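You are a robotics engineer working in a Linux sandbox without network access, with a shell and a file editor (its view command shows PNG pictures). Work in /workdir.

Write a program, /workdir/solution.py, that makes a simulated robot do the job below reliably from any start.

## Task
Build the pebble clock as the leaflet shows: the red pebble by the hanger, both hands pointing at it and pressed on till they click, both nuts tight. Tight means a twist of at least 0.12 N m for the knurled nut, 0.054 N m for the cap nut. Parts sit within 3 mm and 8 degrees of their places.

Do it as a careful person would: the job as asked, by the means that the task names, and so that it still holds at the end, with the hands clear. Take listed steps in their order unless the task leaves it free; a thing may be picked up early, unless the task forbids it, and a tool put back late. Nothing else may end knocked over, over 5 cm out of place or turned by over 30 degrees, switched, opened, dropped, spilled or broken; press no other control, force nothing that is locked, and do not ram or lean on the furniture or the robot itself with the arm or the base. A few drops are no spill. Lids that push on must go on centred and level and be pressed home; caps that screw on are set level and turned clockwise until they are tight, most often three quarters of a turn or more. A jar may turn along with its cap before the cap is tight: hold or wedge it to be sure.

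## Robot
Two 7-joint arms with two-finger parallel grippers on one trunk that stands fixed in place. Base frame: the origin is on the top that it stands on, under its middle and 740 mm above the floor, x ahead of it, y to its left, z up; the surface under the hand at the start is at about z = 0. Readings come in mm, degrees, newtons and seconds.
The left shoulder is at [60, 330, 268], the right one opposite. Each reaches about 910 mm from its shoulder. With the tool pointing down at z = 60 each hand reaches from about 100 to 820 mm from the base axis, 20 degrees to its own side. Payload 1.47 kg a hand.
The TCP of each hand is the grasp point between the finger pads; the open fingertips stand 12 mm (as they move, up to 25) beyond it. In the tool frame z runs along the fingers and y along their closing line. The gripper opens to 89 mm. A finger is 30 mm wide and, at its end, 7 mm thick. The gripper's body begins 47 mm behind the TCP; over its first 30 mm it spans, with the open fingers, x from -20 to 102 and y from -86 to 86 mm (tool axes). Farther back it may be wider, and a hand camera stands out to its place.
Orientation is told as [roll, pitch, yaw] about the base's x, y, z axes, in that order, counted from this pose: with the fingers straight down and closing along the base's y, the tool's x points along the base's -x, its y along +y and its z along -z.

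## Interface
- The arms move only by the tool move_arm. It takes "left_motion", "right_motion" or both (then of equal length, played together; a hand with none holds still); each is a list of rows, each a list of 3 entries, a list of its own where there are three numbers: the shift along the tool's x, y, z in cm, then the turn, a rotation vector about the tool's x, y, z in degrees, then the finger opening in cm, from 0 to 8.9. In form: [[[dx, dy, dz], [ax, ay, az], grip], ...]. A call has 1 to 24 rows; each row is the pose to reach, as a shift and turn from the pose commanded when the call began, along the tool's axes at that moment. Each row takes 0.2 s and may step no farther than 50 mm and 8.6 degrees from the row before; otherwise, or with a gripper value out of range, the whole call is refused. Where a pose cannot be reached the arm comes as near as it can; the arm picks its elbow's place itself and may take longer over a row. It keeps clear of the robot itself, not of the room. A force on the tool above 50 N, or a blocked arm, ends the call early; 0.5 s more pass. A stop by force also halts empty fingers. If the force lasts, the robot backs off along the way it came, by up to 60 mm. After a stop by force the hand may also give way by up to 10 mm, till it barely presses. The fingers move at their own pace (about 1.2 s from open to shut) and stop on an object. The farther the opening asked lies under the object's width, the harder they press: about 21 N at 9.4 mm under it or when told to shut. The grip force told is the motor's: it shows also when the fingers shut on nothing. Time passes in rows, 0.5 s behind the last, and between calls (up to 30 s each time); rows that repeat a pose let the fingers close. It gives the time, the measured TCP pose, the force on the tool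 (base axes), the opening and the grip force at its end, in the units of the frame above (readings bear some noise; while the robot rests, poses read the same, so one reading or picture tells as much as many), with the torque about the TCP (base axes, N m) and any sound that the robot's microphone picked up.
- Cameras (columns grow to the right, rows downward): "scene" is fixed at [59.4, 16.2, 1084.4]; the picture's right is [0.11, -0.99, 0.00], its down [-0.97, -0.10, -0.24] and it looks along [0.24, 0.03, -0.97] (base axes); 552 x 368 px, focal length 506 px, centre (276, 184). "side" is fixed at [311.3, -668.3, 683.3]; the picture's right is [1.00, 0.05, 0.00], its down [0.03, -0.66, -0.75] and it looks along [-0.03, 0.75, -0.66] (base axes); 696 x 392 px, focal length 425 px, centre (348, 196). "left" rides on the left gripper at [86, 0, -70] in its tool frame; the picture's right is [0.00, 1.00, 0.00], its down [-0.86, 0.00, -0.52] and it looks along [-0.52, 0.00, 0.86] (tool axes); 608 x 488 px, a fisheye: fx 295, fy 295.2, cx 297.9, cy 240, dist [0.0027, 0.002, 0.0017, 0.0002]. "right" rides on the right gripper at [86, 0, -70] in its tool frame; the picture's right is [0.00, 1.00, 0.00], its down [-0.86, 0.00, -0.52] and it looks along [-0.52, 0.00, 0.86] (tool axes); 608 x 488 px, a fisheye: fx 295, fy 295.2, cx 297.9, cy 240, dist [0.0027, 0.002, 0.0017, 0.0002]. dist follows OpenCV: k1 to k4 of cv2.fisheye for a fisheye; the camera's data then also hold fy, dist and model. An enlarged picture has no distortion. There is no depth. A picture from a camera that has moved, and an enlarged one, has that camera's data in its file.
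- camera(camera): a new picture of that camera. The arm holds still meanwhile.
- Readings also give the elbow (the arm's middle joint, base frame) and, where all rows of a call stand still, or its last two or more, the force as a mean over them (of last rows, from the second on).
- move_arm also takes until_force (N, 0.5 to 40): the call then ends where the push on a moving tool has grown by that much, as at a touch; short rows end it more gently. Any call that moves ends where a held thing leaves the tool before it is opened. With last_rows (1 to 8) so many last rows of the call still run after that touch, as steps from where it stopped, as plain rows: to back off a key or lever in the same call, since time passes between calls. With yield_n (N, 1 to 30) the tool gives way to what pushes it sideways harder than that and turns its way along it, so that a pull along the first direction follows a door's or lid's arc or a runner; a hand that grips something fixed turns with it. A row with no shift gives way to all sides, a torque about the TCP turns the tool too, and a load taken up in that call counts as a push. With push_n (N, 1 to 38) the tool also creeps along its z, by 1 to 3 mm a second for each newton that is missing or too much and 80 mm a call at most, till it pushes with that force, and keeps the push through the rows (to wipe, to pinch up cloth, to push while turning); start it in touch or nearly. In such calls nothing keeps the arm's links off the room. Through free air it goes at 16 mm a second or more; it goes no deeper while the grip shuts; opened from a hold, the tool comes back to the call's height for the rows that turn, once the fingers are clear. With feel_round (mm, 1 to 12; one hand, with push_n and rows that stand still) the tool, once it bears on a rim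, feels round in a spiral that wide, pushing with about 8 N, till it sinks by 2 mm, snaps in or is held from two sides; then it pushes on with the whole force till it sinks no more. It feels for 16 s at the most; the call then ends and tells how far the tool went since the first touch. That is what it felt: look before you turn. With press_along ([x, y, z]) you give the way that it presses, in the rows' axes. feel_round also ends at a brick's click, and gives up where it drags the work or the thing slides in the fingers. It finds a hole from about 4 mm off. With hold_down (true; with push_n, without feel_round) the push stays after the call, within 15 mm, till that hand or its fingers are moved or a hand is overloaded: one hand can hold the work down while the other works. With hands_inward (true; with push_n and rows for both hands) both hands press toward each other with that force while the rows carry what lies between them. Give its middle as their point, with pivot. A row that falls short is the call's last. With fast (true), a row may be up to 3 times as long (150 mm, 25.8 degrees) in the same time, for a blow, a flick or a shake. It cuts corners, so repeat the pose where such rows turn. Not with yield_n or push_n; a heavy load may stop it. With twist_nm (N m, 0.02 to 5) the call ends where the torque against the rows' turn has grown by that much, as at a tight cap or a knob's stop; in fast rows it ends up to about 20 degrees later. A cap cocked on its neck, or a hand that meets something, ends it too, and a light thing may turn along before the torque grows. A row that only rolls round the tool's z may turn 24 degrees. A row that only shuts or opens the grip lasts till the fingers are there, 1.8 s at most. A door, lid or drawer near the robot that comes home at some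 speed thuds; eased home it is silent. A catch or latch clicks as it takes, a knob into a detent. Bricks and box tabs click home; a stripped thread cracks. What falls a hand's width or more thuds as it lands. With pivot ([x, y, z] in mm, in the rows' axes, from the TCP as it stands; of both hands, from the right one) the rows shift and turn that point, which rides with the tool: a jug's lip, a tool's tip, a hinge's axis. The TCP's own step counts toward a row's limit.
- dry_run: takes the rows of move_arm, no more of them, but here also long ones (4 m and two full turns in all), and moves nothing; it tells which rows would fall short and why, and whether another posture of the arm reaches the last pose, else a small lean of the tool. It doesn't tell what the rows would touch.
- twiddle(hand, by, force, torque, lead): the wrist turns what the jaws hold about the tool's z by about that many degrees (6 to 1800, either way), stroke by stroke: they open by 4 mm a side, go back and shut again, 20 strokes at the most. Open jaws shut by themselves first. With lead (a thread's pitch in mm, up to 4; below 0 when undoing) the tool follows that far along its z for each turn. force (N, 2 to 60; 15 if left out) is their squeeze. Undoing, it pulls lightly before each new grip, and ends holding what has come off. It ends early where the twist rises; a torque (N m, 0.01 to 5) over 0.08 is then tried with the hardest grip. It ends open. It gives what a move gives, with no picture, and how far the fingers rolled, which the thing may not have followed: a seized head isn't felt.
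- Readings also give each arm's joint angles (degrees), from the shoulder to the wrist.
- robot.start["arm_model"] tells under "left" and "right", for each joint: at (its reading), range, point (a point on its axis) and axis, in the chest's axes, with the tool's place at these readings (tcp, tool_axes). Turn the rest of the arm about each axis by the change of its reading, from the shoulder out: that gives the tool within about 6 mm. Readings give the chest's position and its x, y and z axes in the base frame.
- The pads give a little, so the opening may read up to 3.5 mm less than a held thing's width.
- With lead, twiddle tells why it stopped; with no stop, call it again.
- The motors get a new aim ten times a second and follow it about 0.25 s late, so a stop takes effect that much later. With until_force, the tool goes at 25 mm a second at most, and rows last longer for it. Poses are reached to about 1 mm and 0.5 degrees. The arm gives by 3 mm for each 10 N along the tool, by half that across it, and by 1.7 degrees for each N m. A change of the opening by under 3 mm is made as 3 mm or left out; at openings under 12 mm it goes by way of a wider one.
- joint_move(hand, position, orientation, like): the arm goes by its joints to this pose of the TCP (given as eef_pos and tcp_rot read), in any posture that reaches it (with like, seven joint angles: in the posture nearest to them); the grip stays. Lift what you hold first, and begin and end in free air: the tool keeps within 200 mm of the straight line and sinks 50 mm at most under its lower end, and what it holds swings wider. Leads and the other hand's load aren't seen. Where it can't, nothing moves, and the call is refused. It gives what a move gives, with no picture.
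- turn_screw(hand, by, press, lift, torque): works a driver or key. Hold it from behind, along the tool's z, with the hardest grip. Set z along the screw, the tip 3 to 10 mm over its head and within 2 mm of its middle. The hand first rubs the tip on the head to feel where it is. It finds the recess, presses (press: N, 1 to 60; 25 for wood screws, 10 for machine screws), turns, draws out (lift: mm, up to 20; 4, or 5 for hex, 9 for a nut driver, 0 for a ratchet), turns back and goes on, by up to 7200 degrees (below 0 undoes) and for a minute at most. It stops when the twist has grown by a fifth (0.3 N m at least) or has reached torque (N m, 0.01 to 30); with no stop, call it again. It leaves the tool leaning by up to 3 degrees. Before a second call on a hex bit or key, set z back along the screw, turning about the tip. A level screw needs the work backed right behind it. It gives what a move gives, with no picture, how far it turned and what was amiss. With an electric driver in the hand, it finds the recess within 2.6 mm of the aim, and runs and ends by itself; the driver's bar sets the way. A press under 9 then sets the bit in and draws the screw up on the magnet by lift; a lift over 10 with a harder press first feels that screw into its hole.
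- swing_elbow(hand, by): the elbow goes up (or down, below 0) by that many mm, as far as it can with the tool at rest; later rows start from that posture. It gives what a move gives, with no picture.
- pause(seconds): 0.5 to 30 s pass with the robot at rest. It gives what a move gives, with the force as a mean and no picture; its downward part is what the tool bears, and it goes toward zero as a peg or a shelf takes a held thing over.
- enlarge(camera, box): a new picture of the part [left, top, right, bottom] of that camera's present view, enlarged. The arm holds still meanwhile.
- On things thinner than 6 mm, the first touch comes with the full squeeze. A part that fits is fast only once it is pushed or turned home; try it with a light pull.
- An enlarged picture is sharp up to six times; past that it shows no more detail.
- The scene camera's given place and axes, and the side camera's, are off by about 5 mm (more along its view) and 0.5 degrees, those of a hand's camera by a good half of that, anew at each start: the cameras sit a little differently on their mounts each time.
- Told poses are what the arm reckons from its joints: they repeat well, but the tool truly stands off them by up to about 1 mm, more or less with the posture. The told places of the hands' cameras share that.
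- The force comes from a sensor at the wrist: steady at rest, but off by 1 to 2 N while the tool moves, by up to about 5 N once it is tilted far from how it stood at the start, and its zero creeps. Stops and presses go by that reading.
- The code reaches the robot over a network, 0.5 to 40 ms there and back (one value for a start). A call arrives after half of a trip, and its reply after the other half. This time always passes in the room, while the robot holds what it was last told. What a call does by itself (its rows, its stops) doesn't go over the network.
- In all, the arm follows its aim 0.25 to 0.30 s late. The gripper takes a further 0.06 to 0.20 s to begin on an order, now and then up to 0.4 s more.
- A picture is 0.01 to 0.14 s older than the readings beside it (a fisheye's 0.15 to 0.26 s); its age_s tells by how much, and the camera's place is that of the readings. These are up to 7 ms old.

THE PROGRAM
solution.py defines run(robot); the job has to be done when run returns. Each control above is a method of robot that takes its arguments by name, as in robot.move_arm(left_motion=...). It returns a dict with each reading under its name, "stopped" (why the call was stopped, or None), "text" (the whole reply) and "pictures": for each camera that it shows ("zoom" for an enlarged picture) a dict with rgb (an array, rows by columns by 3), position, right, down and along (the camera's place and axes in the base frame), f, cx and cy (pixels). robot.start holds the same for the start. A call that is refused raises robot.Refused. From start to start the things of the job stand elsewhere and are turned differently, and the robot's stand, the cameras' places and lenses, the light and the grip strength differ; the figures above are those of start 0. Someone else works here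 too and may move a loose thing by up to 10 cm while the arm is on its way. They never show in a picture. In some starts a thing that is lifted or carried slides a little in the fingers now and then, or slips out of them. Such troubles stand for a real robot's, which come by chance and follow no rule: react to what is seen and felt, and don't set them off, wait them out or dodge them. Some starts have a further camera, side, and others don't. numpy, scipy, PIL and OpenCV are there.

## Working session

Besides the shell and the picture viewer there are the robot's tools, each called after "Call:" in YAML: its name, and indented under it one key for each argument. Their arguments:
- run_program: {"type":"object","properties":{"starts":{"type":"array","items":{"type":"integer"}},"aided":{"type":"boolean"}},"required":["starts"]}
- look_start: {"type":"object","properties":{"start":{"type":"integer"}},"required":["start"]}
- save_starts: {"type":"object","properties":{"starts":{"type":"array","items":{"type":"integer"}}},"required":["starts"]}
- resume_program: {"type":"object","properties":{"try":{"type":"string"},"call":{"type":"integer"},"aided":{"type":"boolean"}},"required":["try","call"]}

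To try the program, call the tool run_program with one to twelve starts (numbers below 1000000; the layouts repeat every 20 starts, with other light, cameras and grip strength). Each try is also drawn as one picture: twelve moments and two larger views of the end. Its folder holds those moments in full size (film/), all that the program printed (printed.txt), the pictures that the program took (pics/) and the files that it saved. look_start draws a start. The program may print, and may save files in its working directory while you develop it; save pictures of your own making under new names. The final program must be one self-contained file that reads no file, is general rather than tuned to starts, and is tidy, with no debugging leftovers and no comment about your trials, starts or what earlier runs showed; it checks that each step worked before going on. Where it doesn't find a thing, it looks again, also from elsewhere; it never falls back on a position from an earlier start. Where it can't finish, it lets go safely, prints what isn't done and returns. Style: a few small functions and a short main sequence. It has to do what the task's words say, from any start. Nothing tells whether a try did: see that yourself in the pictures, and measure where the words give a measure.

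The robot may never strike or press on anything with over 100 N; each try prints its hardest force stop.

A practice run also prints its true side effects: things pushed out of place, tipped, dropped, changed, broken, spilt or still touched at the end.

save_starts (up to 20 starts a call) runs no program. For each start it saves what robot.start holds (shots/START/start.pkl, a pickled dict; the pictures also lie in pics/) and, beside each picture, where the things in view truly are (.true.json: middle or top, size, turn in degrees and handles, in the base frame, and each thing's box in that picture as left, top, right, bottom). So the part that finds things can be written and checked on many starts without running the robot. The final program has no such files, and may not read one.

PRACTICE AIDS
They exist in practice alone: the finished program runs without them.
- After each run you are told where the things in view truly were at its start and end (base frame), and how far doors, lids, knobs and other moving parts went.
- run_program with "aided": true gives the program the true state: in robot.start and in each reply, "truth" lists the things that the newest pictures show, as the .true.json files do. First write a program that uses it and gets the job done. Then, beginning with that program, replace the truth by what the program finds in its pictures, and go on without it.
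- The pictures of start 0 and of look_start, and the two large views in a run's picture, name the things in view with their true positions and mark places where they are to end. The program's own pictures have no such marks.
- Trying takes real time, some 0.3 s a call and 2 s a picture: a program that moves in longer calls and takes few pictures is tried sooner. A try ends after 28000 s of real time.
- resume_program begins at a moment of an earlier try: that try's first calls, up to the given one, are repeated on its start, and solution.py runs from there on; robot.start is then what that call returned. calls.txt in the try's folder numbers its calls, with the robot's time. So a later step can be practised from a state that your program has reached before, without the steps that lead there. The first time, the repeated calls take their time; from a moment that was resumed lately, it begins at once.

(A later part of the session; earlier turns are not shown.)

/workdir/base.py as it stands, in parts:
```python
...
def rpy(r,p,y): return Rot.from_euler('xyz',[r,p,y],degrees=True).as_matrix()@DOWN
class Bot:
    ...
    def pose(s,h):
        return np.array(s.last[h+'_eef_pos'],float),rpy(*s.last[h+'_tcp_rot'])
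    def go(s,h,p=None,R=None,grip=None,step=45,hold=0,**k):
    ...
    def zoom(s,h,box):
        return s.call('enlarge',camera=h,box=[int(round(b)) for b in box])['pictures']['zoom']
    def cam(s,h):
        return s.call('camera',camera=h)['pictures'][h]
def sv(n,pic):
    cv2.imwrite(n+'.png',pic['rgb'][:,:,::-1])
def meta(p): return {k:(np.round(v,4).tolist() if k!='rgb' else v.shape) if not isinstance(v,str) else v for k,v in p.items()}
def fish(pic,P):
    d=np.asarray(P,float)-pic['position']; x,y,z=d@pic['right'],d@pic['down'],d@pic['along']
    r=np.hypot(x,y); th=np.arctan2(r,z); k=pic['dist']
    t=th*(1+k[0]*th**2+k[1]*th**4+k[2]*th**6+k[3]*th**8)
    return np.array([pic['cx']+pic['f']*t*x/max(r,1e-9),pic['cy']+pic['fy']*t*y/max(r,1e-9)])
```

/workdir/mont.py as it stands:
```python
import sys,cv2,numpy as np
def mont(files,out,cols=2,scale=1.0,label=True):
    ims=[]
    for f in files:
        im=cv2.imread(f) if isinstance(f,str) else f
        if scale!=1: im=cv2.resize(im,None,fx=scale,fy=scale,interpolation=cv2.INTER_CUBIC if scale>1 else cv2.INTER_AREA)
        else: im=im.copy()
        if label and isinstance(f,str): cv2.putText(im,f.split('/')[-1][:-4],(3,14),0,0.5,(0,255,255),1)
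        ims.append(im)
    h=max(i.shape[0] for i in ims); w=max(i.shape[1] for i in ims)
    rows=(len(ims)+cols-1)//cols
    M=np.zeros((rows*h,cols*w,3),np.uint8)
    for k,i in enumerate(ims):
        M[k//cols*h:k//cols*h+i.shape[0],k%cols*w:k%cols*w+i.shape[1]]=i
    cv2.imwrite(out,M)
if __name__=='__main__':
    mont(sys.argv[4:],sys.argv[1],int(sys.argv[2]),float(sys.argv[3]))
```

Call:
run_program:
  starts: [9]
  aided: true

```text
start 9: the program ran to its end; ended at 18 s after 33 calls; force stops 0; side effects: none; picture: runs/003_start9/film.png
truly, at the start (base frame, mm): clock dial middle [341.0, 37.0, 33.0], turned -91.0 degrees; pegged pebble middle [350.0, -200.0, 24.0], turned -152.0 degrees; pegged pebble middle [264.0, 366.0, 23.0], turned 85.0 degrees; pegged pebble middle [264.0, 310.0, 23.0], turned -155.0 degrees; pegged pebble middle [350.0, -260.0, 24.0], turned 14.0 degrees; pegged pebble middle [264.0, 254.0, 23.0], turned 43.0 degrees; pegged pebble middle [320.0, 366.0, 23.0], turned -129.0 degrees; pegged pebble middle [421.0, -158.0, 22.0], turned 92.0 degrees; pegged pebble middle [320.0, 310.0, 23.0], turned -136.0 degrees; pegged pebble middle [320.0, 254.0, 23.0], turned 129.0 degrees; pegged pebble middle [458.0, -240.0, 14.0], turned 17.0 degrees; pegged pebble middle [376.0, 366.0, 23.0], turned 177.0 degrees; pegged pebble middle [376.0, 310.0, 23.0], turned -177.0 degrees; knurled nut middle [290.0, -208.0, 18.0], turned 90.0 degrees; hour hand middle [241.0, -125.0, 10.0], turned -17.0 degrees; minute hand middle [290.0, -396.0, 5.0], turned -93.0 degrees
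truly, at the end (base frame, mm): clock dial middle [341.0, 37.0, 33.0], turned -91.0 degrees; pegged pebble middle [350.0, -200.0, 24.0], turned -152.0 degrees; pegged pebble middle [264.0, 366.0, 23.0], turned 85.0 degrees; pegged pebble middle [264.0, 310.0, 23.0], turned -155.0 degrees; pegged pebble middle [350.0, -260.0, 24.0], turned 14.0 degrees; pegged pebble middle [264.0, 254.0, 23.0], turned 43.0 degrees; pegged pebble middle [320.0, 366.0, 23.0], turned -129.0 degrees; pegged pebble middle [421.0, -158.0, 22.0], turned 92.0 degrees; pegged pebble middle [320.0, 310.0, 23.0], turned -136.0 degrees; pegged pebble middle [320.0, 254.0, 23.0], turned 129.0 degrees; pegged pebble middle [458.0, -240.0, 14.0], turned 17.0 degrees; pegged pebble middle [376.0, 366.0, 23.0], turned 177.0 degrees; pegged pebble middle [376.0, 310.0, 23.0], turned -177.0 degrees; knurled nut middle [290.0, -208.0, 18.0], turned 90.0 degrees; hour hand middle [241.0, -125.0, 10.0], turned -17.0 degrees; minute hand middle [290.0, -396.0, 5.0], turned -93.0 degrees
clock: 2.1
left_eef_pos: [457.7, 448.1, 295.3]
left_tcp_rot: [0.0, 0.0, 0.0]
left_ft_force: [0.0, -0.2, 0.0]
left_moment: [0.04, 0.01, 0.0]
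left_finger_gap: 88.9
left_grip_force: 0.1
left_joint angles: [-71.3, -19.5, 47.5, 118.5, 14.7, 75.3, 150.7]
left_elbow: [76.0, 257.0, 556.0]
right_eef_pos: [319.8, -199.9, 259.7]
right_tcp_rot: [0.1, -0.1, 0.0]
right_ft_force: [0.0, 0.0, -0.1]
right_moment: [0.0, 0.0, 0.0]
right_finger_gap: 88.9
right_grip_force: 0.0
right_joint angles: [25.1, -37.3, 1.2, 144.4, 0.8, 72.8, -154.2]
right_elbow: [-63.8, -387.1, 532.9]
right joints allow a turn about the tool's z of: [320.0, -100.0]
chest position: [0.1, 0.1, 268.1]
chest axes: [[1.0, -0.0001, 0.0], [0.0001, 1.0, 0.0], [0.0, 0.0, 1.0]] [] 0.5835385322570801
[329.8, -200.4, 150.3] [-0.1, 0.1, 0.1] 0.9009096622467041
{'position': [242.8, -199.6, 219.7], 'right': [-0.0011, 1.0, -0.0005], 'down': [0.8575, 0.0013, 0.5145], 'along': [0.5145, 0.0001, -0.8575], 'f': 295.0, 'cx': 297.9, 'cy': 240.0, 'fy': 295.2, 'dist': [0.0027, 0.002, 0.0017, 0.0002], 'model': 'fisheye', 'age_s': 0.181, 'rgb': (488, 608, 3)} 1.6527643203735352
{'position': [242.7, -199.7, 219.6], 'right': [-0.0011, 1.0, -0.0006], 'down': [0.8576, 0.0013, 0.5144], 'along': [0.5144, 0.0, -0.8576], 'f': 500.1, 'cx': 288.9, 'cy': 294.6, 'age_s': 0.178, 'rgb': (608, 608, 3)} 2.2840659618377686
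{'position': [242.6, -199.7, 219.4], 'right': [-0.0011, 1.0, -0.0007], 'down': [0.8577, 0.0014, 0.5143], 'along': [0.5143, -0.0001, -0.8577], 'f': 690.5, 'cx': 296.8, 'cy': 709.8, 'age_s': 0.175, 'rgb': (608, 608, 3)} 2.845177173614502
{'position': [242.5, -199.7, 219.4], 'right': [-0.0011, 1.0, -0.0006], 'down': [0.8575, 0.0013, 0.5145], 'along': [0.5145, 0.0, -0.8575], 'f': 314.4, 'cx': 674.1, 'cy': 674.1, 'age_s': 0.181, 'rgb': (608, 608, 3)} 3.3973050117492676
[319.6, -199.9, 89.4] [-0.1, 0.1, 0.1] None
[319.7, -259.8, 90.8] [0.2, 0.0, 0.0] None
[391.2, -158.9, 89.8] [0.0, 0.0, 0.0] None
[428.2, -238.1, 90.4] [0.0, 0.0, 0.1] None
[260.0, -208.2, 88.9] [-0.1, -0.3, 0.0] None
[211.3, -125.8, 90.8] [0.0, 0.0, 0.1] None
[259.9, -396.0, 89.0] [0.4, 0.0, 0.1] None
[259.2, -262.3, 87.5] [-0.4, 0.0, 0.1] None
[312.1, 37.0, 127.4] [-0.2, 0.1, 0.1] None
18.69265079498291
```

```bash
cd /workdir/runs/003_start9; python3 ../../mont.py ../../v/a.png 4 0.7 r?.png o?.png
```

```text
(no output)
```

View /workdir/v/a.png

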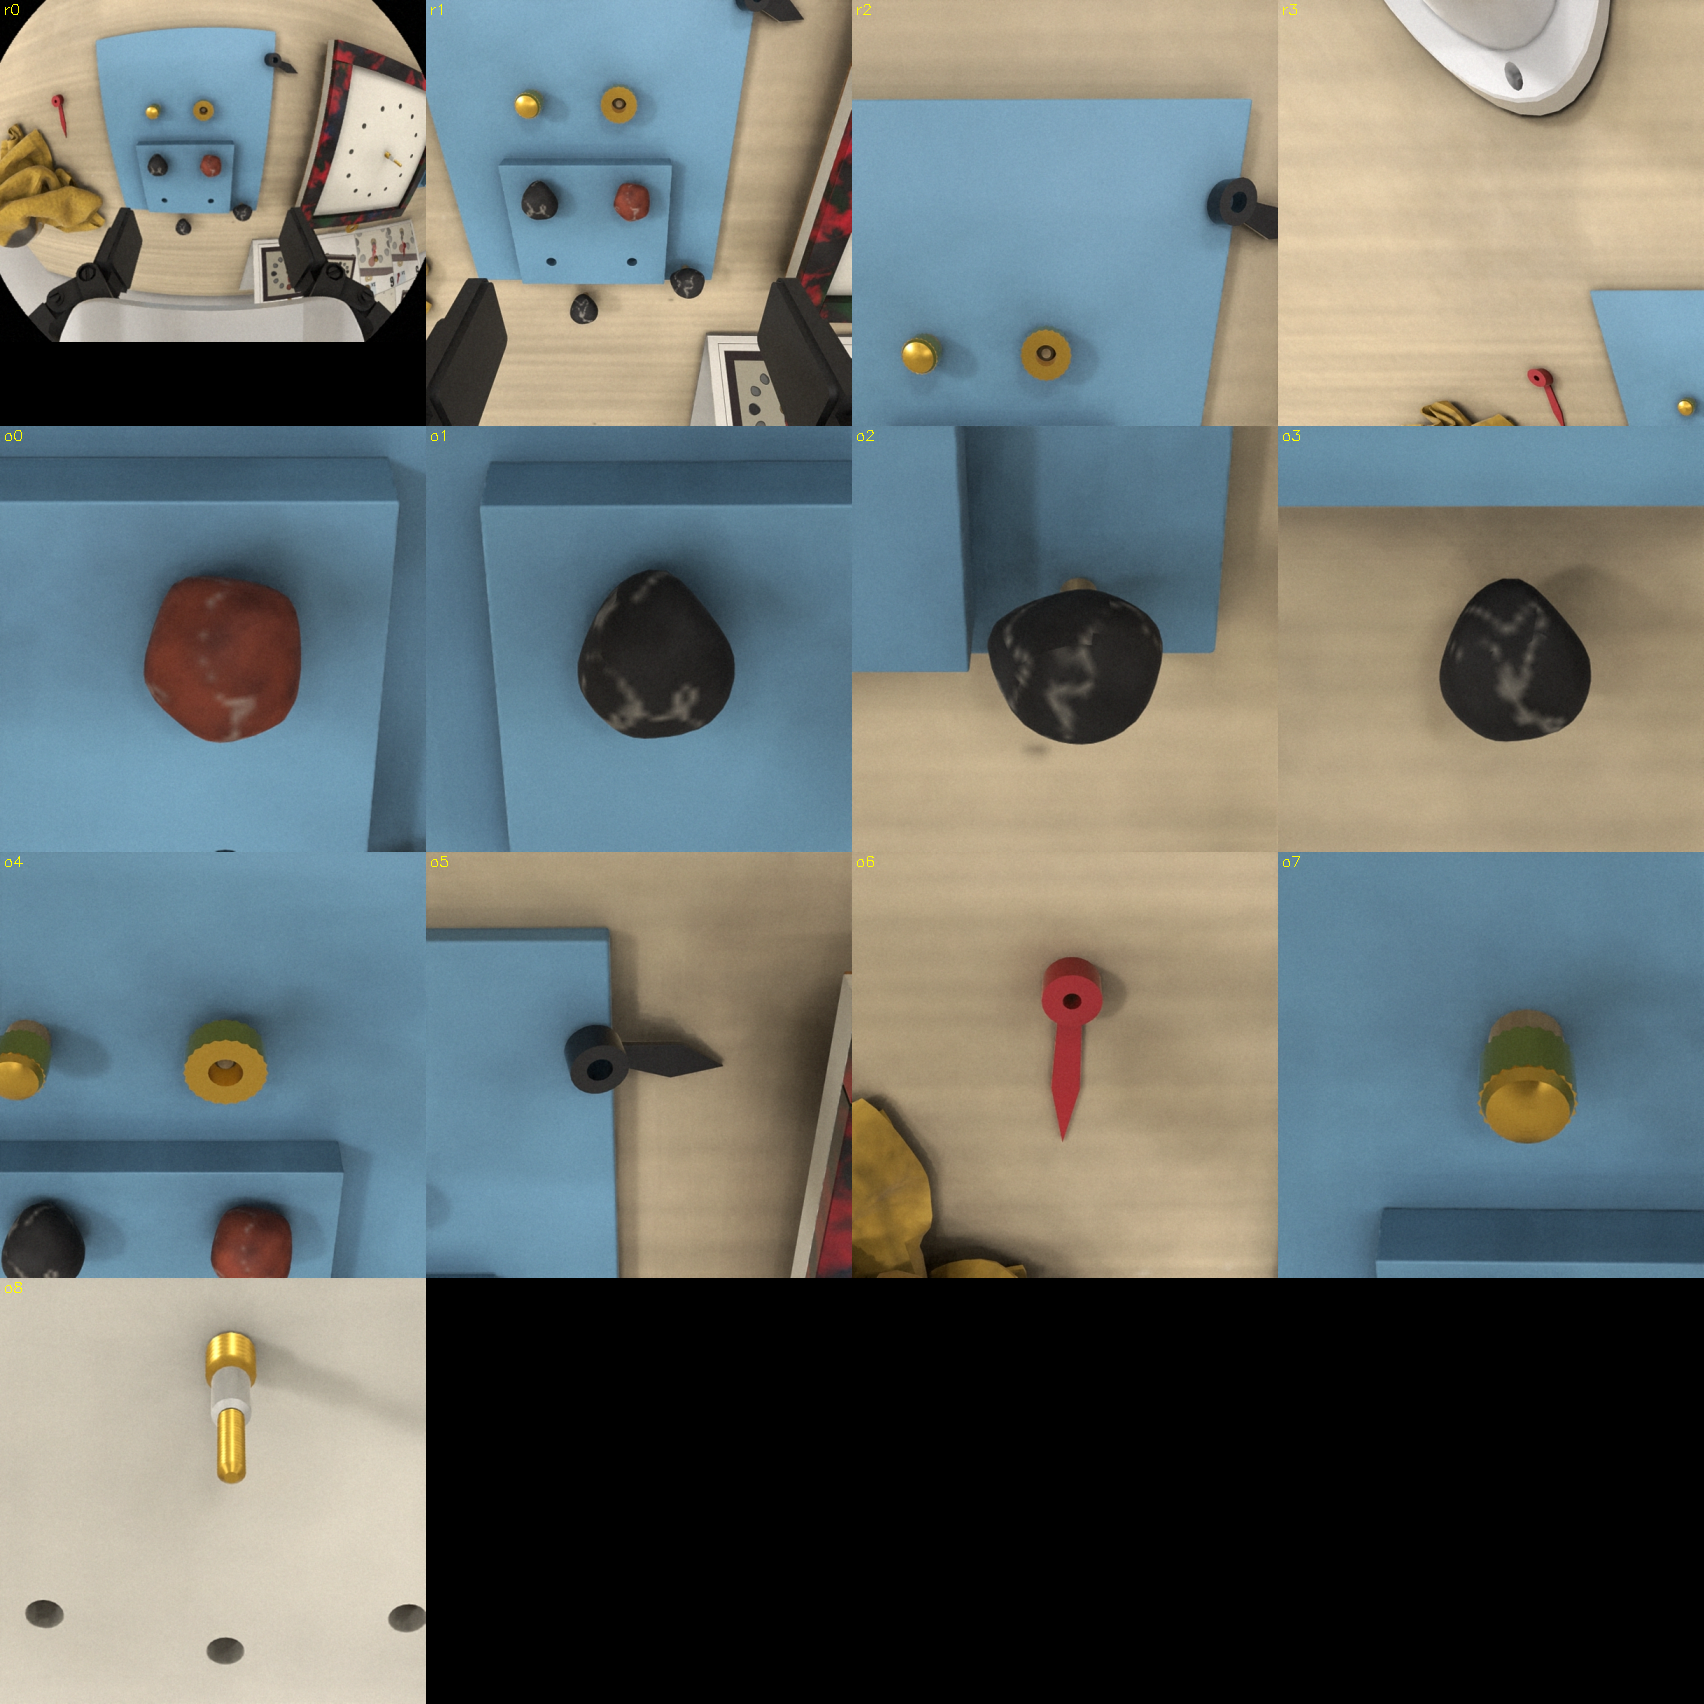

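```bash
cd /workdir; cat > e2.py <<'E'
def run(robot):
    b=Bot(robot)
    T=robot.start['truth']
    r=b.go('right',[320,-200,260])
    r=b.go('right',[310,-220,170]);
    z=b.zoom('right',[130,60,470,320]); sv('r1',z)
    k=0
    nut=[t for t in T if t['name']=='knurled nut'][0]
    L=[t for t in T if t['tilt']>0]
    a=np.radians(nut['yaw']-90)
    L.append(dict(name='cap',centre=np.array(nut['centre'])+[52*np.sin(a),-52*np.cos(a),0]))
    for t in L:
        P=np.array(t['centre'])
        for yaw in (0,70):
            R=rpy(0,0,yaw)
            r=b.go('right',P*[1,1,0]+[0,0,85]+R[:,0]*10,R); print(r['right_eef_pos'],r['right_tcp_rot'],r['stopped'])
            c=b.cam('right'); u=fish(c,P); w=50 if 'peb' in t['name'] else 80
            z=b.zoom('right',[u[0]-w,u[1]-w*.8,u[0]+w,u[1]+w*.8]); sv('o%d'%k,z); k+=1
E
cat base.py e2.py > solution.py
```

```text
(no output)
```

Call:
run_program:
  starts: [0,1,7,10,15]
  aided: true

```text
start 0: the program ran to its end; ended at 13 s after 21 calls; force stops 0; side effects: none; picture: runs/004_start0/film.png
truly, at the start (base frame, mm): clock dial middle [315.0, 71.0, 33.0], turned -95.0 degrees; pegged pebble middle [360.0, -212.0, 24.0], turned -168.0 degrees; pegged pebble middle [264.0, 366.0, 23.0], turned 85.0 degrees; pegged pebble middle [264.0, 310.0, 23.0], turned -155.0 degrees; pegged pebble middle [300.0, -285.0, 17.0], turned 76.0 degrees; pegged pebble middle [264.0, 254.0, 23.0], turned 43.0 degrees; pegged pebble middle [320.0, 366.0, 23.0], turned -129.0 degrees; pegged pebble middle [402.0, -136.0, 14.0], turned -154.0 degrees; pegged pebble middle [320.0, 310.0, 23.0], turned -136.0 degrees; pegged pebble middle [320.0, 254.0, 23.0], turned 129.0 degrees; pegged pebble middle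 [399.0, -284.0, 24.0], turned -113.0 degrees; pegged pebble middle [376.0, 366.0, 23.0], turned 177.0 degrees; pegged pebble middle [376.0, 310.0, 23.0], turned -177.0 degrees; knurled nut middle [300.0, -203.0, 18.0], turned 74.0 degrees; hour hand middle [229.0, -96.0, 5.0], turned -125.0 degrees; minute hand middle [214.0, -297.0, 15.0], turned -55.0 degrees
truly, at the end (base frame, mm): clock dial middle [315.0, 71.0, 33.0], turned -95.0 degrees; pegged pebble middle [360.0, -212.0, 24.0], turned -168.0 degrees; pegged pebble middle [264.0, 366.0, 23.0], turned 85.0 degrees; pegged pebble middle [264.0, 310.0, 23.0], turned -155.0 degrees; pegged pebble middle [300.0, -285.0, 17.0], turned 76.0 degrees; pegged pebble middle [264.0, 254.0, 23.0], turned 43.0 degrees; pegged pebble middle [320.0, 366.0, 23.0], turned -129.0 degrees; pegged pebble middle [402.0, -136.0, 14.0], turned -154.0 degrees; pegged pebble middle [320.0, 310.0, 23.0], turned -136.0 degrees; pegged pebble middle [320.0, 254.0, 23.0], turned 129.0 degrees; pegged pebble middle [399.0, -284.0, 24.0], turned -113.0 degrees; pegged pebble middle [376.0, 366.0, 23.0], turned 177.0 degrees; pegged pebble middle [376.0, 310.0, 23.0], turned -177.0 degrees; knurled nut middle [300.0, -203.0, 18.0], turned 74.0 degrees; hour hand middle [229.0, -96.0, 5.0], turned -125.0 degrees; minute hand middle [214.0, -297.0, 15.0], turned -55.0 degrees
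[289.9, -285.1, 85.2] [0.1, 0.1, 0.0] None
[296.5, -291.5, 85.1] [-0.1, 0.1, 63.2] None
[233.9, -296.2, 85.1] [-0.4, 0.0, 20.6] None
[234.1, -296.1, 85.2] [-0.3, 0.0, 20.6] None
[275.5, -252.5, 84.9] [-0.3, 0.0, -0.1] None
[282.7, -262.2, 85.1] [0.4, -0.8, 70.1] None

start 1: the program ran to its end; ended at 13 s after 15 calls; force stops 0; side effects: none; picture: runs/004_start1/film.png
truly, at the start (base frame, mm): clock dial middle [228.0, 94.0, 33.0], turned 70.0 degrees; pegged pebble middle [311.0, -72.0, 14.0], turned -39.0 degrees; pegged pebble middle [214.0, 416.0, 23.0], turned 85.0 degrees; pegged pebble middle [214.0, 360.0, 23.0], turned -155.0 degrees; pegged pebble middle [299.0, -210.0, 24.0], turned 14.0 degrees; pegged pebble middle [214.0, 304.0, 23.0], turned 43.0 degrees; pegged pebble middle [270.0, 416.0, 23.0], turned -129.0 degrees; pegged pebble middle [393.0, -159.0, 14.0], turned 136.0 degrees; pegged pebble middle [270.0, 360.0, 23.0], turned -136.0 degrees; pegged pebble middle [270.0, 304.0, 23.0], turned 129.0 degrees; pegged pebble middle [405.0, -235.0, 14.0], turned 7.0 degrees; pegged pebble middle [326.0, 416.0, 23.0], turned 177.0 degrees; pegged pebble middle [326.0, 360.0, 23.0], turned -177.0 degrees; knurled nut middle [240.0, -158.0, 18.0], turned 90.0 degrees; hour hand middle [228.0, -106.0, 13.0], turned -26.0 degrees; minute hand middle [228.0, -322.0, 5.0], turned 127.0 degrees
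truly, at the end (base frame, mm): clock dial middle [228.0, 94.0, 33.0], turned 70.0 degrees; pegged pebble middle [311.0, -72.0, 14.0], turned -39.0 degrees; pegged pebble middle [214.0, 416.0, 23.0], turned 85.0 degrees; pegged pebble middle [214.0, 360.0, 23.0], turned -155.0 degrees; pegged pebble middle [299.0, -210.0, 24.0], turned 14.0 degrees; pegged pebble middle [214.0, 304.0, 23.0], turned 43.0 degrees; pegged pebble middle [270.0, 416.0, 23.0], turned -129.0 degrees; pegged pebble middle [393.0, -159.0, 14.0], turned 136.0 degrees; pegged pebble middle [270.0, 360.0, 23.0], turned -136.0 degrees; pegged pebble middle [270.0, 304.0, 23.0], turned 129.0 degrees; pegged pebble middle [405.0, -235.0, 14.0], turned 7.0 degrees; pegged pebble middle [326.0, 416.0, 23.0], turned 177.0 degrees; pegged pebble middle [326.0, 360.0, 23.0], turned -177.0 degrees; knurled nut middle [240.0, -158.0, 18.0], turned 90.0 degrees; hour hand middle [228.0, -106.0, 13.0], turned -26.0 degrees; minute hand middle [228.0, -322.0, 5.0], turned 127.0 degrees
[301.8, -71.9, 85.3] [0.0, 0.0, 0.0] None
[307.2, -82.1, 84.8] [-0.2, -0.3, 70.0] None
[229.9, -209.5, 85.8] [-0.3, 0.0, -0.2] None
[237.1, -219.2, 84.1] [0.4, -0.2, 70.2] None

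start 7: the program ran to its end; ended at 11 s after 15 calls; force stops 0; side effects: none; picture: runs/004_start7/film.png
truly, at the start (base frame, mm): clock dial middle [281.0, -6.0, 33.0], turned -10.0 degrees; pegged pebble middle [287.0, -149.0, 11.0], turned 21.0 degrees; pegged pebble middle [214.0, 316.0, 23.0], turned 85.0 degrees; pegged pebble middle [214.0, 260.0, 23.0], turned -155.0 degrees; pegged pebble middle [299.0, -310.0, 24.0], turned 14.0 degrees; pegged pebble middle [214.0, 204.0, 23.0], turned 43.0 degrees; pegged pebble middle [270.0, 316.0, 23.0], turned -129.0 degrees; pegged pebble middle [413.0, -211.0, 14.0], turned 98.0 degrees; pegged pebble middle [270.0, 260.0, 23.0], turned -136.0 degrees; pegged pebble middle [270.0, 204.0, 23.0], turned 129.0 degrees; pegged pebble middle [411.0, -320.0, 14.0], turned -143.0 degrees; pegged pebble middle [326.0, 316.0, 23.0], turned 177.0 degrees; pegged pebble middle [326.0, 260.0, 23.0], turned -177.0 degrees; knurled nut middle [240.0, -258.0, 18.0], turned 90.0 degrees; hour hand middle [169.0, -209.0, 13.0], turned -65.0 degrees; minute hand middle [62.0, -188.0, 5.0], turned -48.0 degrees
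truly, at the end (base frame, mm): clock dial middle [281.0, -6.0, 33.0], turned -10.0 degrees; pegged pebble middle [287.0, -149.0, 11.0], turned 21.0 degrees; pegged pebble middle [214.0, 316.0, 23.0], turned 85.0 degrees; pegged pebble middle [214.0, 260.0, 23.0], turned -155.0 degrees; pegged pebble middle [299.0, -310.0, 24.0], turned 14.0 degrees; pegged pebble middle [214.0, 204.0, 23.0], turned 43.0 degrees; pegged pebble middle [270.0, 316.0, 23.0], turned -129.0 degrees; pegged pebble middle [413.0, -211.0, 14.0], turned 98.0 degrees; pegged pebble middle [270.0, 260.0, 23.0], turned -136.0 degrees; pegged pebble middle [270.0, 204.0, 23.0], turned 129.0 degrees; pegged pebble middle [411.0, -320.0, 14.0], turned -143.0 degrees; pegged pebble middle [326.0, 316.0, 23.0], turned 177.0 degrees; pegged pebble middle [326.0, 260.0, 23.0], turned -177.0 degrees; knurled nut middle [240.0, -258.0, 18.0], turned 90.0 degrees; hour hand middle [169.0, -209.0, 13.0], turned -65.0 degrees; minute hand middle [62.0, -188.0, 5.0], turned -48.0 degrees
[276.8, -148.7, 84.7] [-0.2, 0.1, 0.0] None
[283.8, -158.0, 84.8] [0.0, -0.4, 70.1] None
[234.2, -298.2, 85.3] [0.0, -0.1, 5.7] None
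[236.8, -313.0, 86.5] [-0.2, 0.1, 55.6] None

start 10: the program ran to its end; ended at 14 s after 15 calls; force stops 0; side effects: none; picture: runs/004_start10/film.png
truly, at the start (base frame, mm): clock dial middle [296.0, 48.0, 33.0], turned -92.0 degrees; pegged pebble middle [358.0, -221.0, 24.0], turned -157.0 degrees; pegged pebble middle [264.0, 366.0, 23.0], turned 85.0 degrees; pegged pebble middle [264.0, 310.0, 23.0], turned -155.0 degrees; pegged pebble middle [353.0, -281.0, 24.0], turned 9.0 degrees; pegged pebble middle [264.0, 254.0, 23.0], turned 43.0 degrees; pegged pebble middle [320.0, 366.0, 23.0], turned -129.0 degrees; pegged pebble middle [401.0, -106.0, 14.0], turned 96.0 degrees; pegged pebble middle [320.0, 310.0, 23.0], turned -136.0 degrees; pegged pebble middle [320.0, 254.0, 23.0], turned 129.0 degrees; pegged pebble middle [456.0, -306.0, 14.0], turned 55.0 degrees; pegged pebble middle [376.0, 366.0, 23.0], turned 177.0 degrees; pegged pebble middle [376.0, 310.0, 23.0], turned -177.0 degrees; knurled nut middle [298.0, -224.0, 18.0], turned 86.0 degrees; hour hand middle [203.0, -142.0, 6.0], turned 95.0 degrees; minute hand middle [226.0, -308.0, 13.0], turned -81.0 degrees
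truly, at the end (base frame, mm): clock dial middle [296.0, 48.0, 33.0], turned -92.0 degrees; pegged pebble middle [358.0, -221.0, 24.0], turned -157.0 degrees; pegged pebble middle [264.0, 366.0, 23.0], turned 85.0 degrees; pegged pebble middle [264.0, 310.0, 23.0], turned -155.0 degrees; pegged pebble middle [353.0, -281.0, 24.0], turned 9.0 degrees; pegged pebble middle [264.0, 254.0, 23.0], turned 43.0 degrees; pegged pebble middle [320.0, 366.0, 23.0], turned -129.0 degrees; pegged pebble middle [401.0, -106.0, 14.0], turned 96.0 degrees; pegged pebble middle [320.0, 310.0, 23.0], turned -136.0 degrees; pegged pebble middle [320.0, 254.0, 23.0], turned 129.0 degrees; pegged pebble middle [456.0, -306.0, 14.0], turned 55.0 degrees; pegged pebble middle [376.0, 366.0, 23.0], turned 177.0 degrees; pegged pebble middle [376.0, 310.0, 23.0], turned -177.0 degrees; knurled nut middle [298.0, -224.0, 18.0], turned 86.0 degrees; hour hand middle [203.0, -142.0, 6.0], turned 95.0 degrees; minute hand middle [226.0, -308.0, 13.0], turned -81.0 degrees
[193.2, -142.0, 84.5] [-0.1, -0.1, 0.1] None
[199.9, -151.2, 84.8] [0.2, 0.1, 70.0] None
[283.3, -276.4, 84.7] [0.4, 0.0, -0.3] None
[290.7, -282.4, 86.5] [-0.1, 0.2, 66.2] None

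start 15: the program ran to its end; ended at 15 s after 21 calls; force stops 0; side effects: none; picture: runs/004_start15/film.png
truly, at the start (base frame, mm): clock dial middle [317.0, 50.0, 33.0], turned -88.0 degrees; pegged pebble middle [260.0, -123.0, 14.0], turned 41.0 degrees; pegged pebble middle [264.0, 366.0, 23.0], turned 85.0 degrees; pegged pebble middle [264.0, 310.0, 23.0], turned -155.0 degrees; pegged pebble middle [344.0, -274.0, 24.0], turned 16.0 degrees; pegged pebble middle [264.0, 254.0, 23.0], turned 43.0 degrees; pegged pebble middle [320.0, 366.0, 23.0], turned -129.0 degrees; pegged pebble middle [438.0, -162.0, 14.0], turned -158.0 degrees; pegged pebble middle [320.0, 310.0, 23.0], turned -136.0 degrees; pegged pebble middle [320.0, 254.0, 23.0], turned 129.0 degrees; pegged pebble middle [483.0, -250.0, 14.0], turned -47.0 degrees; pegged pebble middle [376.0, 366.0, 23.0], turned 177.0 degrees; pegged pebble middle [376.0, 310.0, 23.0], turned -177.0 degrees; knurled nut middle [283.0, -224.0, 18.0], turned 92.0 degrees; hour hand middle [158.0, -108.0, 5.0], turned 116.0 degrees; minute hand middle [203.0, -361.0, 10.0], turned -10.0 degrees
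truly, at the end (base frame, mm): clock dial middle [317.0, 50.0, 33.0], turned -88.0 degrees; pegged pebble middle [260.0, -123.0, 14.0], turned 41.0 degrees; pegged pebble middle [264.0, 366.0, 23.0], turned 85.0 degrees; pegged pebble middle [264.0, 310.0, 23.0], turned -155.0 degrees; pegged pebble middle [344.0, -274.0, 24.0], turned 16.0 degrees; pegged pebble middle [264.0, 254.0, 23.0], turned 43.0 degrees; pegged pebble middle [320.0, 366.0, 23.0], turned -129.0 degrees; pegged pebble middle [438.0, -162.0, 14.0], turned -158.0 degrees; pegged pebble middle [320.0, 310.0, 23.0], turned -136.0 degrees; pegged pebble middle [320.0, 254.0, 23.0], turned 129.0 degrees; pegged pebble middle [483.0, -250.0, 14.0], turned -47.0 degrees; pegged pebble middle [376.0, 366.0, 23.0], turned 177.0 degrees; pegged pebble middle [376.0, 310.0, 23.0], turned -177.0 degrees; knurled nut middle [283.0, -224.0, 18.0], turned 92.0 degrees; hour hand middle [158.0, -108.0, 5.0], turned 116.0 degrees; minute hand middle [203.0, -361.0, 10.0], turned -10.0 degrees
[250.1, -122.8, 85.7] [-0.1, -0.2, 0.0] None
[256.9, -132.6, 84.9] [0.2, -0.2, 69.8] None
[221.5, -260.5, 84.8] [0.2, 0.1, 30.7] None
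[221.8, -260.4, 85.0] [0.2, 0.1, 30.8] None
[275.1, -275.7, 85.1] [0.0, 0.0, 0.0] None
[281.0, -282.4, 85.8] [-0.3, 0.3, 66.0] None
```

```bash
cd /workdir/runs; python3 ../mont.py ../v/a.png 6 0.5 004_start0/o[0-5].png 004_start1/o?.png 004_start7/o?.png 004_start10/o?.png 004_start15/o?.png;  python3 ../mont.py ../v/b.png 3 0.8 004_start*/r1.png
```

```text
(no output)
```

View /workdir/v/a.png

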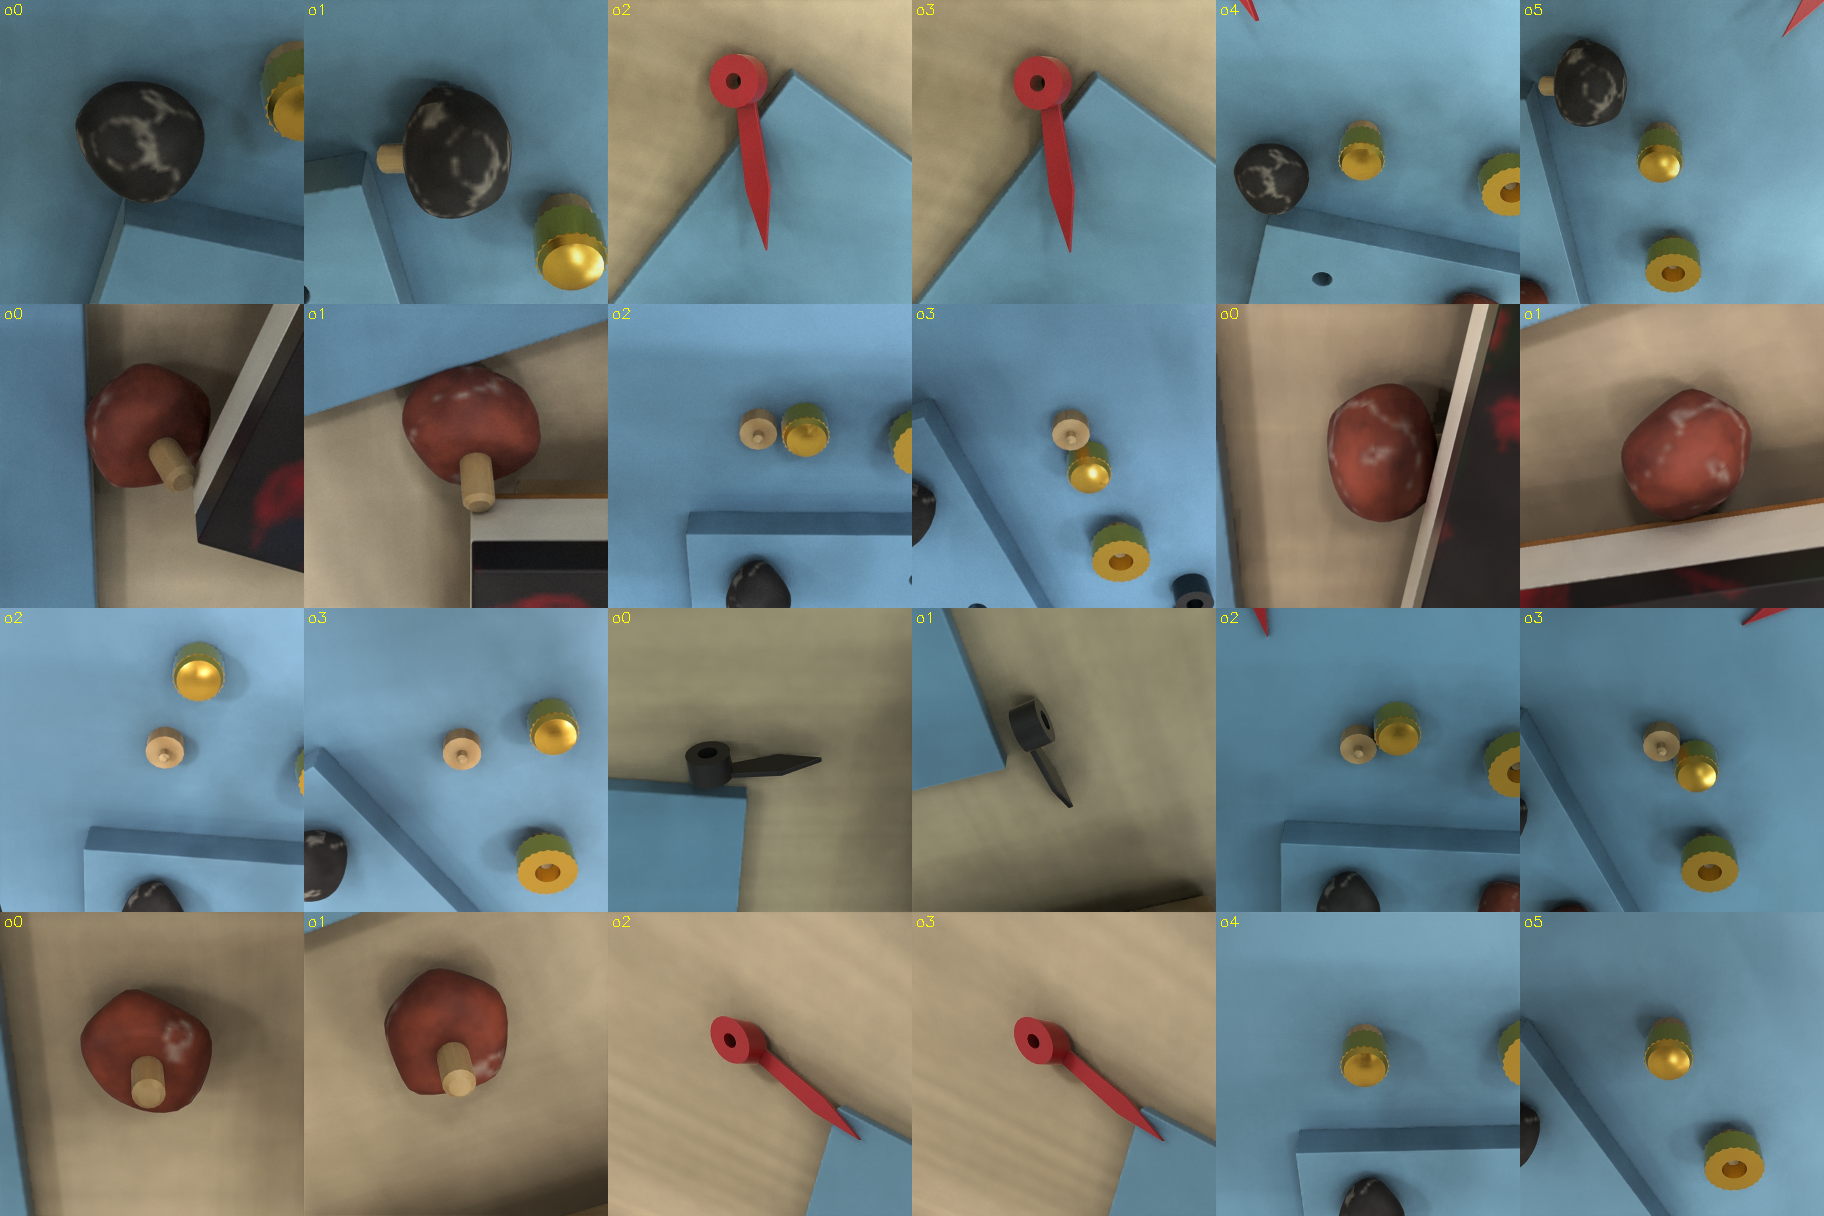

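```bash
cd /workdir; cat > e3.py <<'E'
def dry(b,h,p,R):
    p0,R0=b.pose(h)
    d=R0.T@(np.array(p)-p0); a=Rot.from_matrix(R0.T@R).as_rotvec(degrees=True)
    return b.robot.dry_run(**{h+'_motion':[[list(d/10),list(a),3]]})
def run(robot):
    b=Bot(robot)
    r=b.go('right',[320,-200,200])
    t0=time.time()
    r=dry(b,'right',[200,-330,15],rpy(0,0,0)); print(r)
    f=open('dry.txt','w')
    for p in ([200,-330,15],[180,-375,15],[62,-188,15],[103,-77,15],[480,-250,15],[341,37,60]):
        for yaw in (0,45,90,135,179,-135,-90,-45):
            r=dry(b,'right',p,rpy(0,0,yaw)); print(p,yaw,r['text'],file=f)
    print(time.time()-t0)
    # gripper seen from the other hand
    b.go('right',[300,-50,200],rpy(0,0,0),grip=25)
    r=b.go('left',[300,200,200],rpy(0,0,-90)); 
    r=b.go('left',[300,160,170],Rot.from_euler('x',-50,degrees=True).as_matrix()@rpy(0,0,-90)); print(r['text'])
    c=b.cam('left'); sv('g0',c); print(meta(c))
    for k,yaw in enumerate((0,90)):
        b.go('right',[300,-50,200],rpy(0,0,yaw))
        u=fish(c,[300,-50,250]); w=140
        z=b.zoom('left',[u[0]-w,u[1]-w,u[0]+w,u[1]+w]); sv('g%d'%(1+2*k),z)
        u=fish(c,[300,-50,210]); w=50
        z=b.zoom('left',[u[0]-w,u[1]-w,u[0]+w,u[1]+w]); sv('g%d'%(2+2*k),z)
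    sv('g5',b.cam('side'))
E
cat base.py e3.py > solution.py
```

```text
(no output)
```

Call:
run_program:
  starts: [9]

```text
start 9: the program crashed; ended at 10 s after 56 calls; force stops 0; side effects: none; picture: runs/005_start9/film.png
truly, at the start (base frame, mm): clock dial middle [341.0, 37.0, 33.0], turned -91.0 degrees; pegged pebble middle [350.0, -200.0, 24.0], turned -152.0 degrees; pegged pebble middle [264.0, 366.0, 23.0], turned 85.0 degrees; pegged pebble middle [264.0, 310.0, 23.0], turned -155.0 degrees; pegged pebble middle [350.0, -260.0, 24.0], turned 14.0 degrees; pegged pebble middle [264.0, 254.0, 23.0], turned 43.0 degrees; pegged pebble middle [320.0, 366.0, 23.0], turned -129.0 degrees; pegged pebble middle [421.0, -158.0, 22.0], turned 92.0 degrees; pegged pebble middle [320.0, 310.0, 23.0], turned -136.0 degrees; pegged pebble middle [320.0, 254.0, 23.0], turned 129.0 degrees; pegged pebble middle [458.0, -240.0, 14.0], turned 17.0 degrees; pegged pebble middle [376.0, 366.0, 23.0], turned 177.0 degrees; pegged pebble middle [376.0, 310.0, 23.0], turned -177.0 degrees; knurled nut middle [290.0, -208.0, 18.0], turned 90.0 degrees; hour hand middle [241.0, -125.0, 10.0], turned -17.0 degrees; minute hand middle [290.0, -396.0, 5.0], turned -93.0 degrees
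truly, at the end (base frame, mm): clock dial middle [341.0, 37.0, 33.0], turned -91.0 degrees; pegged pebble middle [350.0, -200.0, 24.0], turned -152.0 degrees; pegged pebble middle [264.0, 366.0, 23.0], turned 85.0 degrees; pegged pebble middle [264.0, 310.0, 23.0], turned -155.0 degrees; pegged pebble middle [350.0, -260.0, 24.0], turned 14.0 degrees; pegged pebble middle [264.0, 254.0, 23.0], turned 43.0 degrees; pegged pebble middle [320.0, 366.0, 23.0], turned -129.0 degrees; pegged pebble middle [421.0, -158.0, 22.0], turned 92.0 degrees; pegged pebble middle [320.0, 310.0, 23.0], turned -136.0 degrees; pegged pebble middle [320.0, 254.0, 23.0], turned 129.0 degrees; pegged pebble middle [458.0, -240.0, 14.0], turned 17.0 degrees; pegged pebble middle [376.0, 366.0, 23.0], turned 177.0 degrees; pegged pebble middle [376.0, 310.0, 23.0], turned -177.0 degrees; knurled nut middle [290.0, -208.0, 18.0], turned 90.0 degrees; hour hand middle [241.0, -125.0, 10.0], turned -17.0 degrees; minute hand middle [290.0, -396.0, 5.0], turned -93.0 degrees
{'stopped': None, 'text': "right hand would fall short: row 1 (row 1: the arm would meet the robot's body; short by 73.0 mm and 0.0 degrees; no clear posture reaches the last pose from here; it does with the tool turned by [-21.0, 21.0, 0.0] degrees about the base axes)", 'right hand would fall short': "row 1 (row 1: the arm would meet the robot's body; short by 73.0 mm and 0.0 degrees; no clear posture reaches the last pose from here; it does with the tool turned by [-21.0, 21.0, 0.0] degrees about the base axes)", 'pictures': {}}
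9.014328479766846
clock: 9.0
left_eef_pos: [300.6, 161.1, 170.2]
left_tcp_rot: [-0.1, -50.0, -89.8]
left_ft_force: [0.3, 0.2, 0.1]
left_moment: [0.0, 0.03, 0.0]
left_finger_gap: 88.9
left_grip_force: 0.0
left_joint angles: [-12.6, -36.0, 13.9, 167.3, 64.7, 70.0, 52.1]
left_elbow: [-65.0, 288.9, 534.9]
right_eef_pos: [301.1, -50.1, 200.3]
right_tcp_rot: [-0.1, 0.0, -0.1]
right_ft_force: [0.1, 0.0, 0.1]
right_moment: [0.01, 0.0, 0.0]
right_finger_gap: 24.3
right_grip_force: 0.0
right_joint angles: [32.9, -18.0, 15.4, 139.4, 5.4, 58.3, -135.1]
right_elbow: [17.1, -341.0, 561.8]
left joints allow a turn about the tool's z of: [320.0, -130.0]
chest position: [0.1, 0.1, 268.1]
chest axes: [[1.0, 0.0, 0.0], [0.0, 1.0, 0.0], [0.0, 0.0, 1.0]]
{'position': [300.0, 270.6, 148.9], 'right': [1.0, 0.0029, -0.0017], 'down': [0.0021, -0.1542, 0.988], 'along': [0.0026, -0.988, -0.1542], 'f': 295.0, 'cx': 297.9, 'cy': 240.0, 'fy': 295.2, 'dist': [0.0027, 0.002, 0.0017, 0.0002], 'model': 'fisheye', 'age_s': 0.176, 'rgb': (488, 608, 3)}
Traceback (most recent call last):
  File "solution.py", line 61, in run
    z=b.zoom('left',[u[0]-w,u[1]-w,u[0]+w,u[1]+w]); sv('g%d'%(1+2*k),z)
  File "solution.py", line 28, in zoom
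    return s.call('enlarge',camera=h,box=[int(round(b)) for b in box])['pictures']['zoom']
           ~~~~~~^^^^^^^^^^^^^^^^^^^^^^^^^^^^^^^^^^^^^^^^^^^^^^^^^^^^^
  File "solution.py", line 11, in call
    r=getattr(s.robot,name)(**k)
Refused: 516 is not a number from 0 to 488
```

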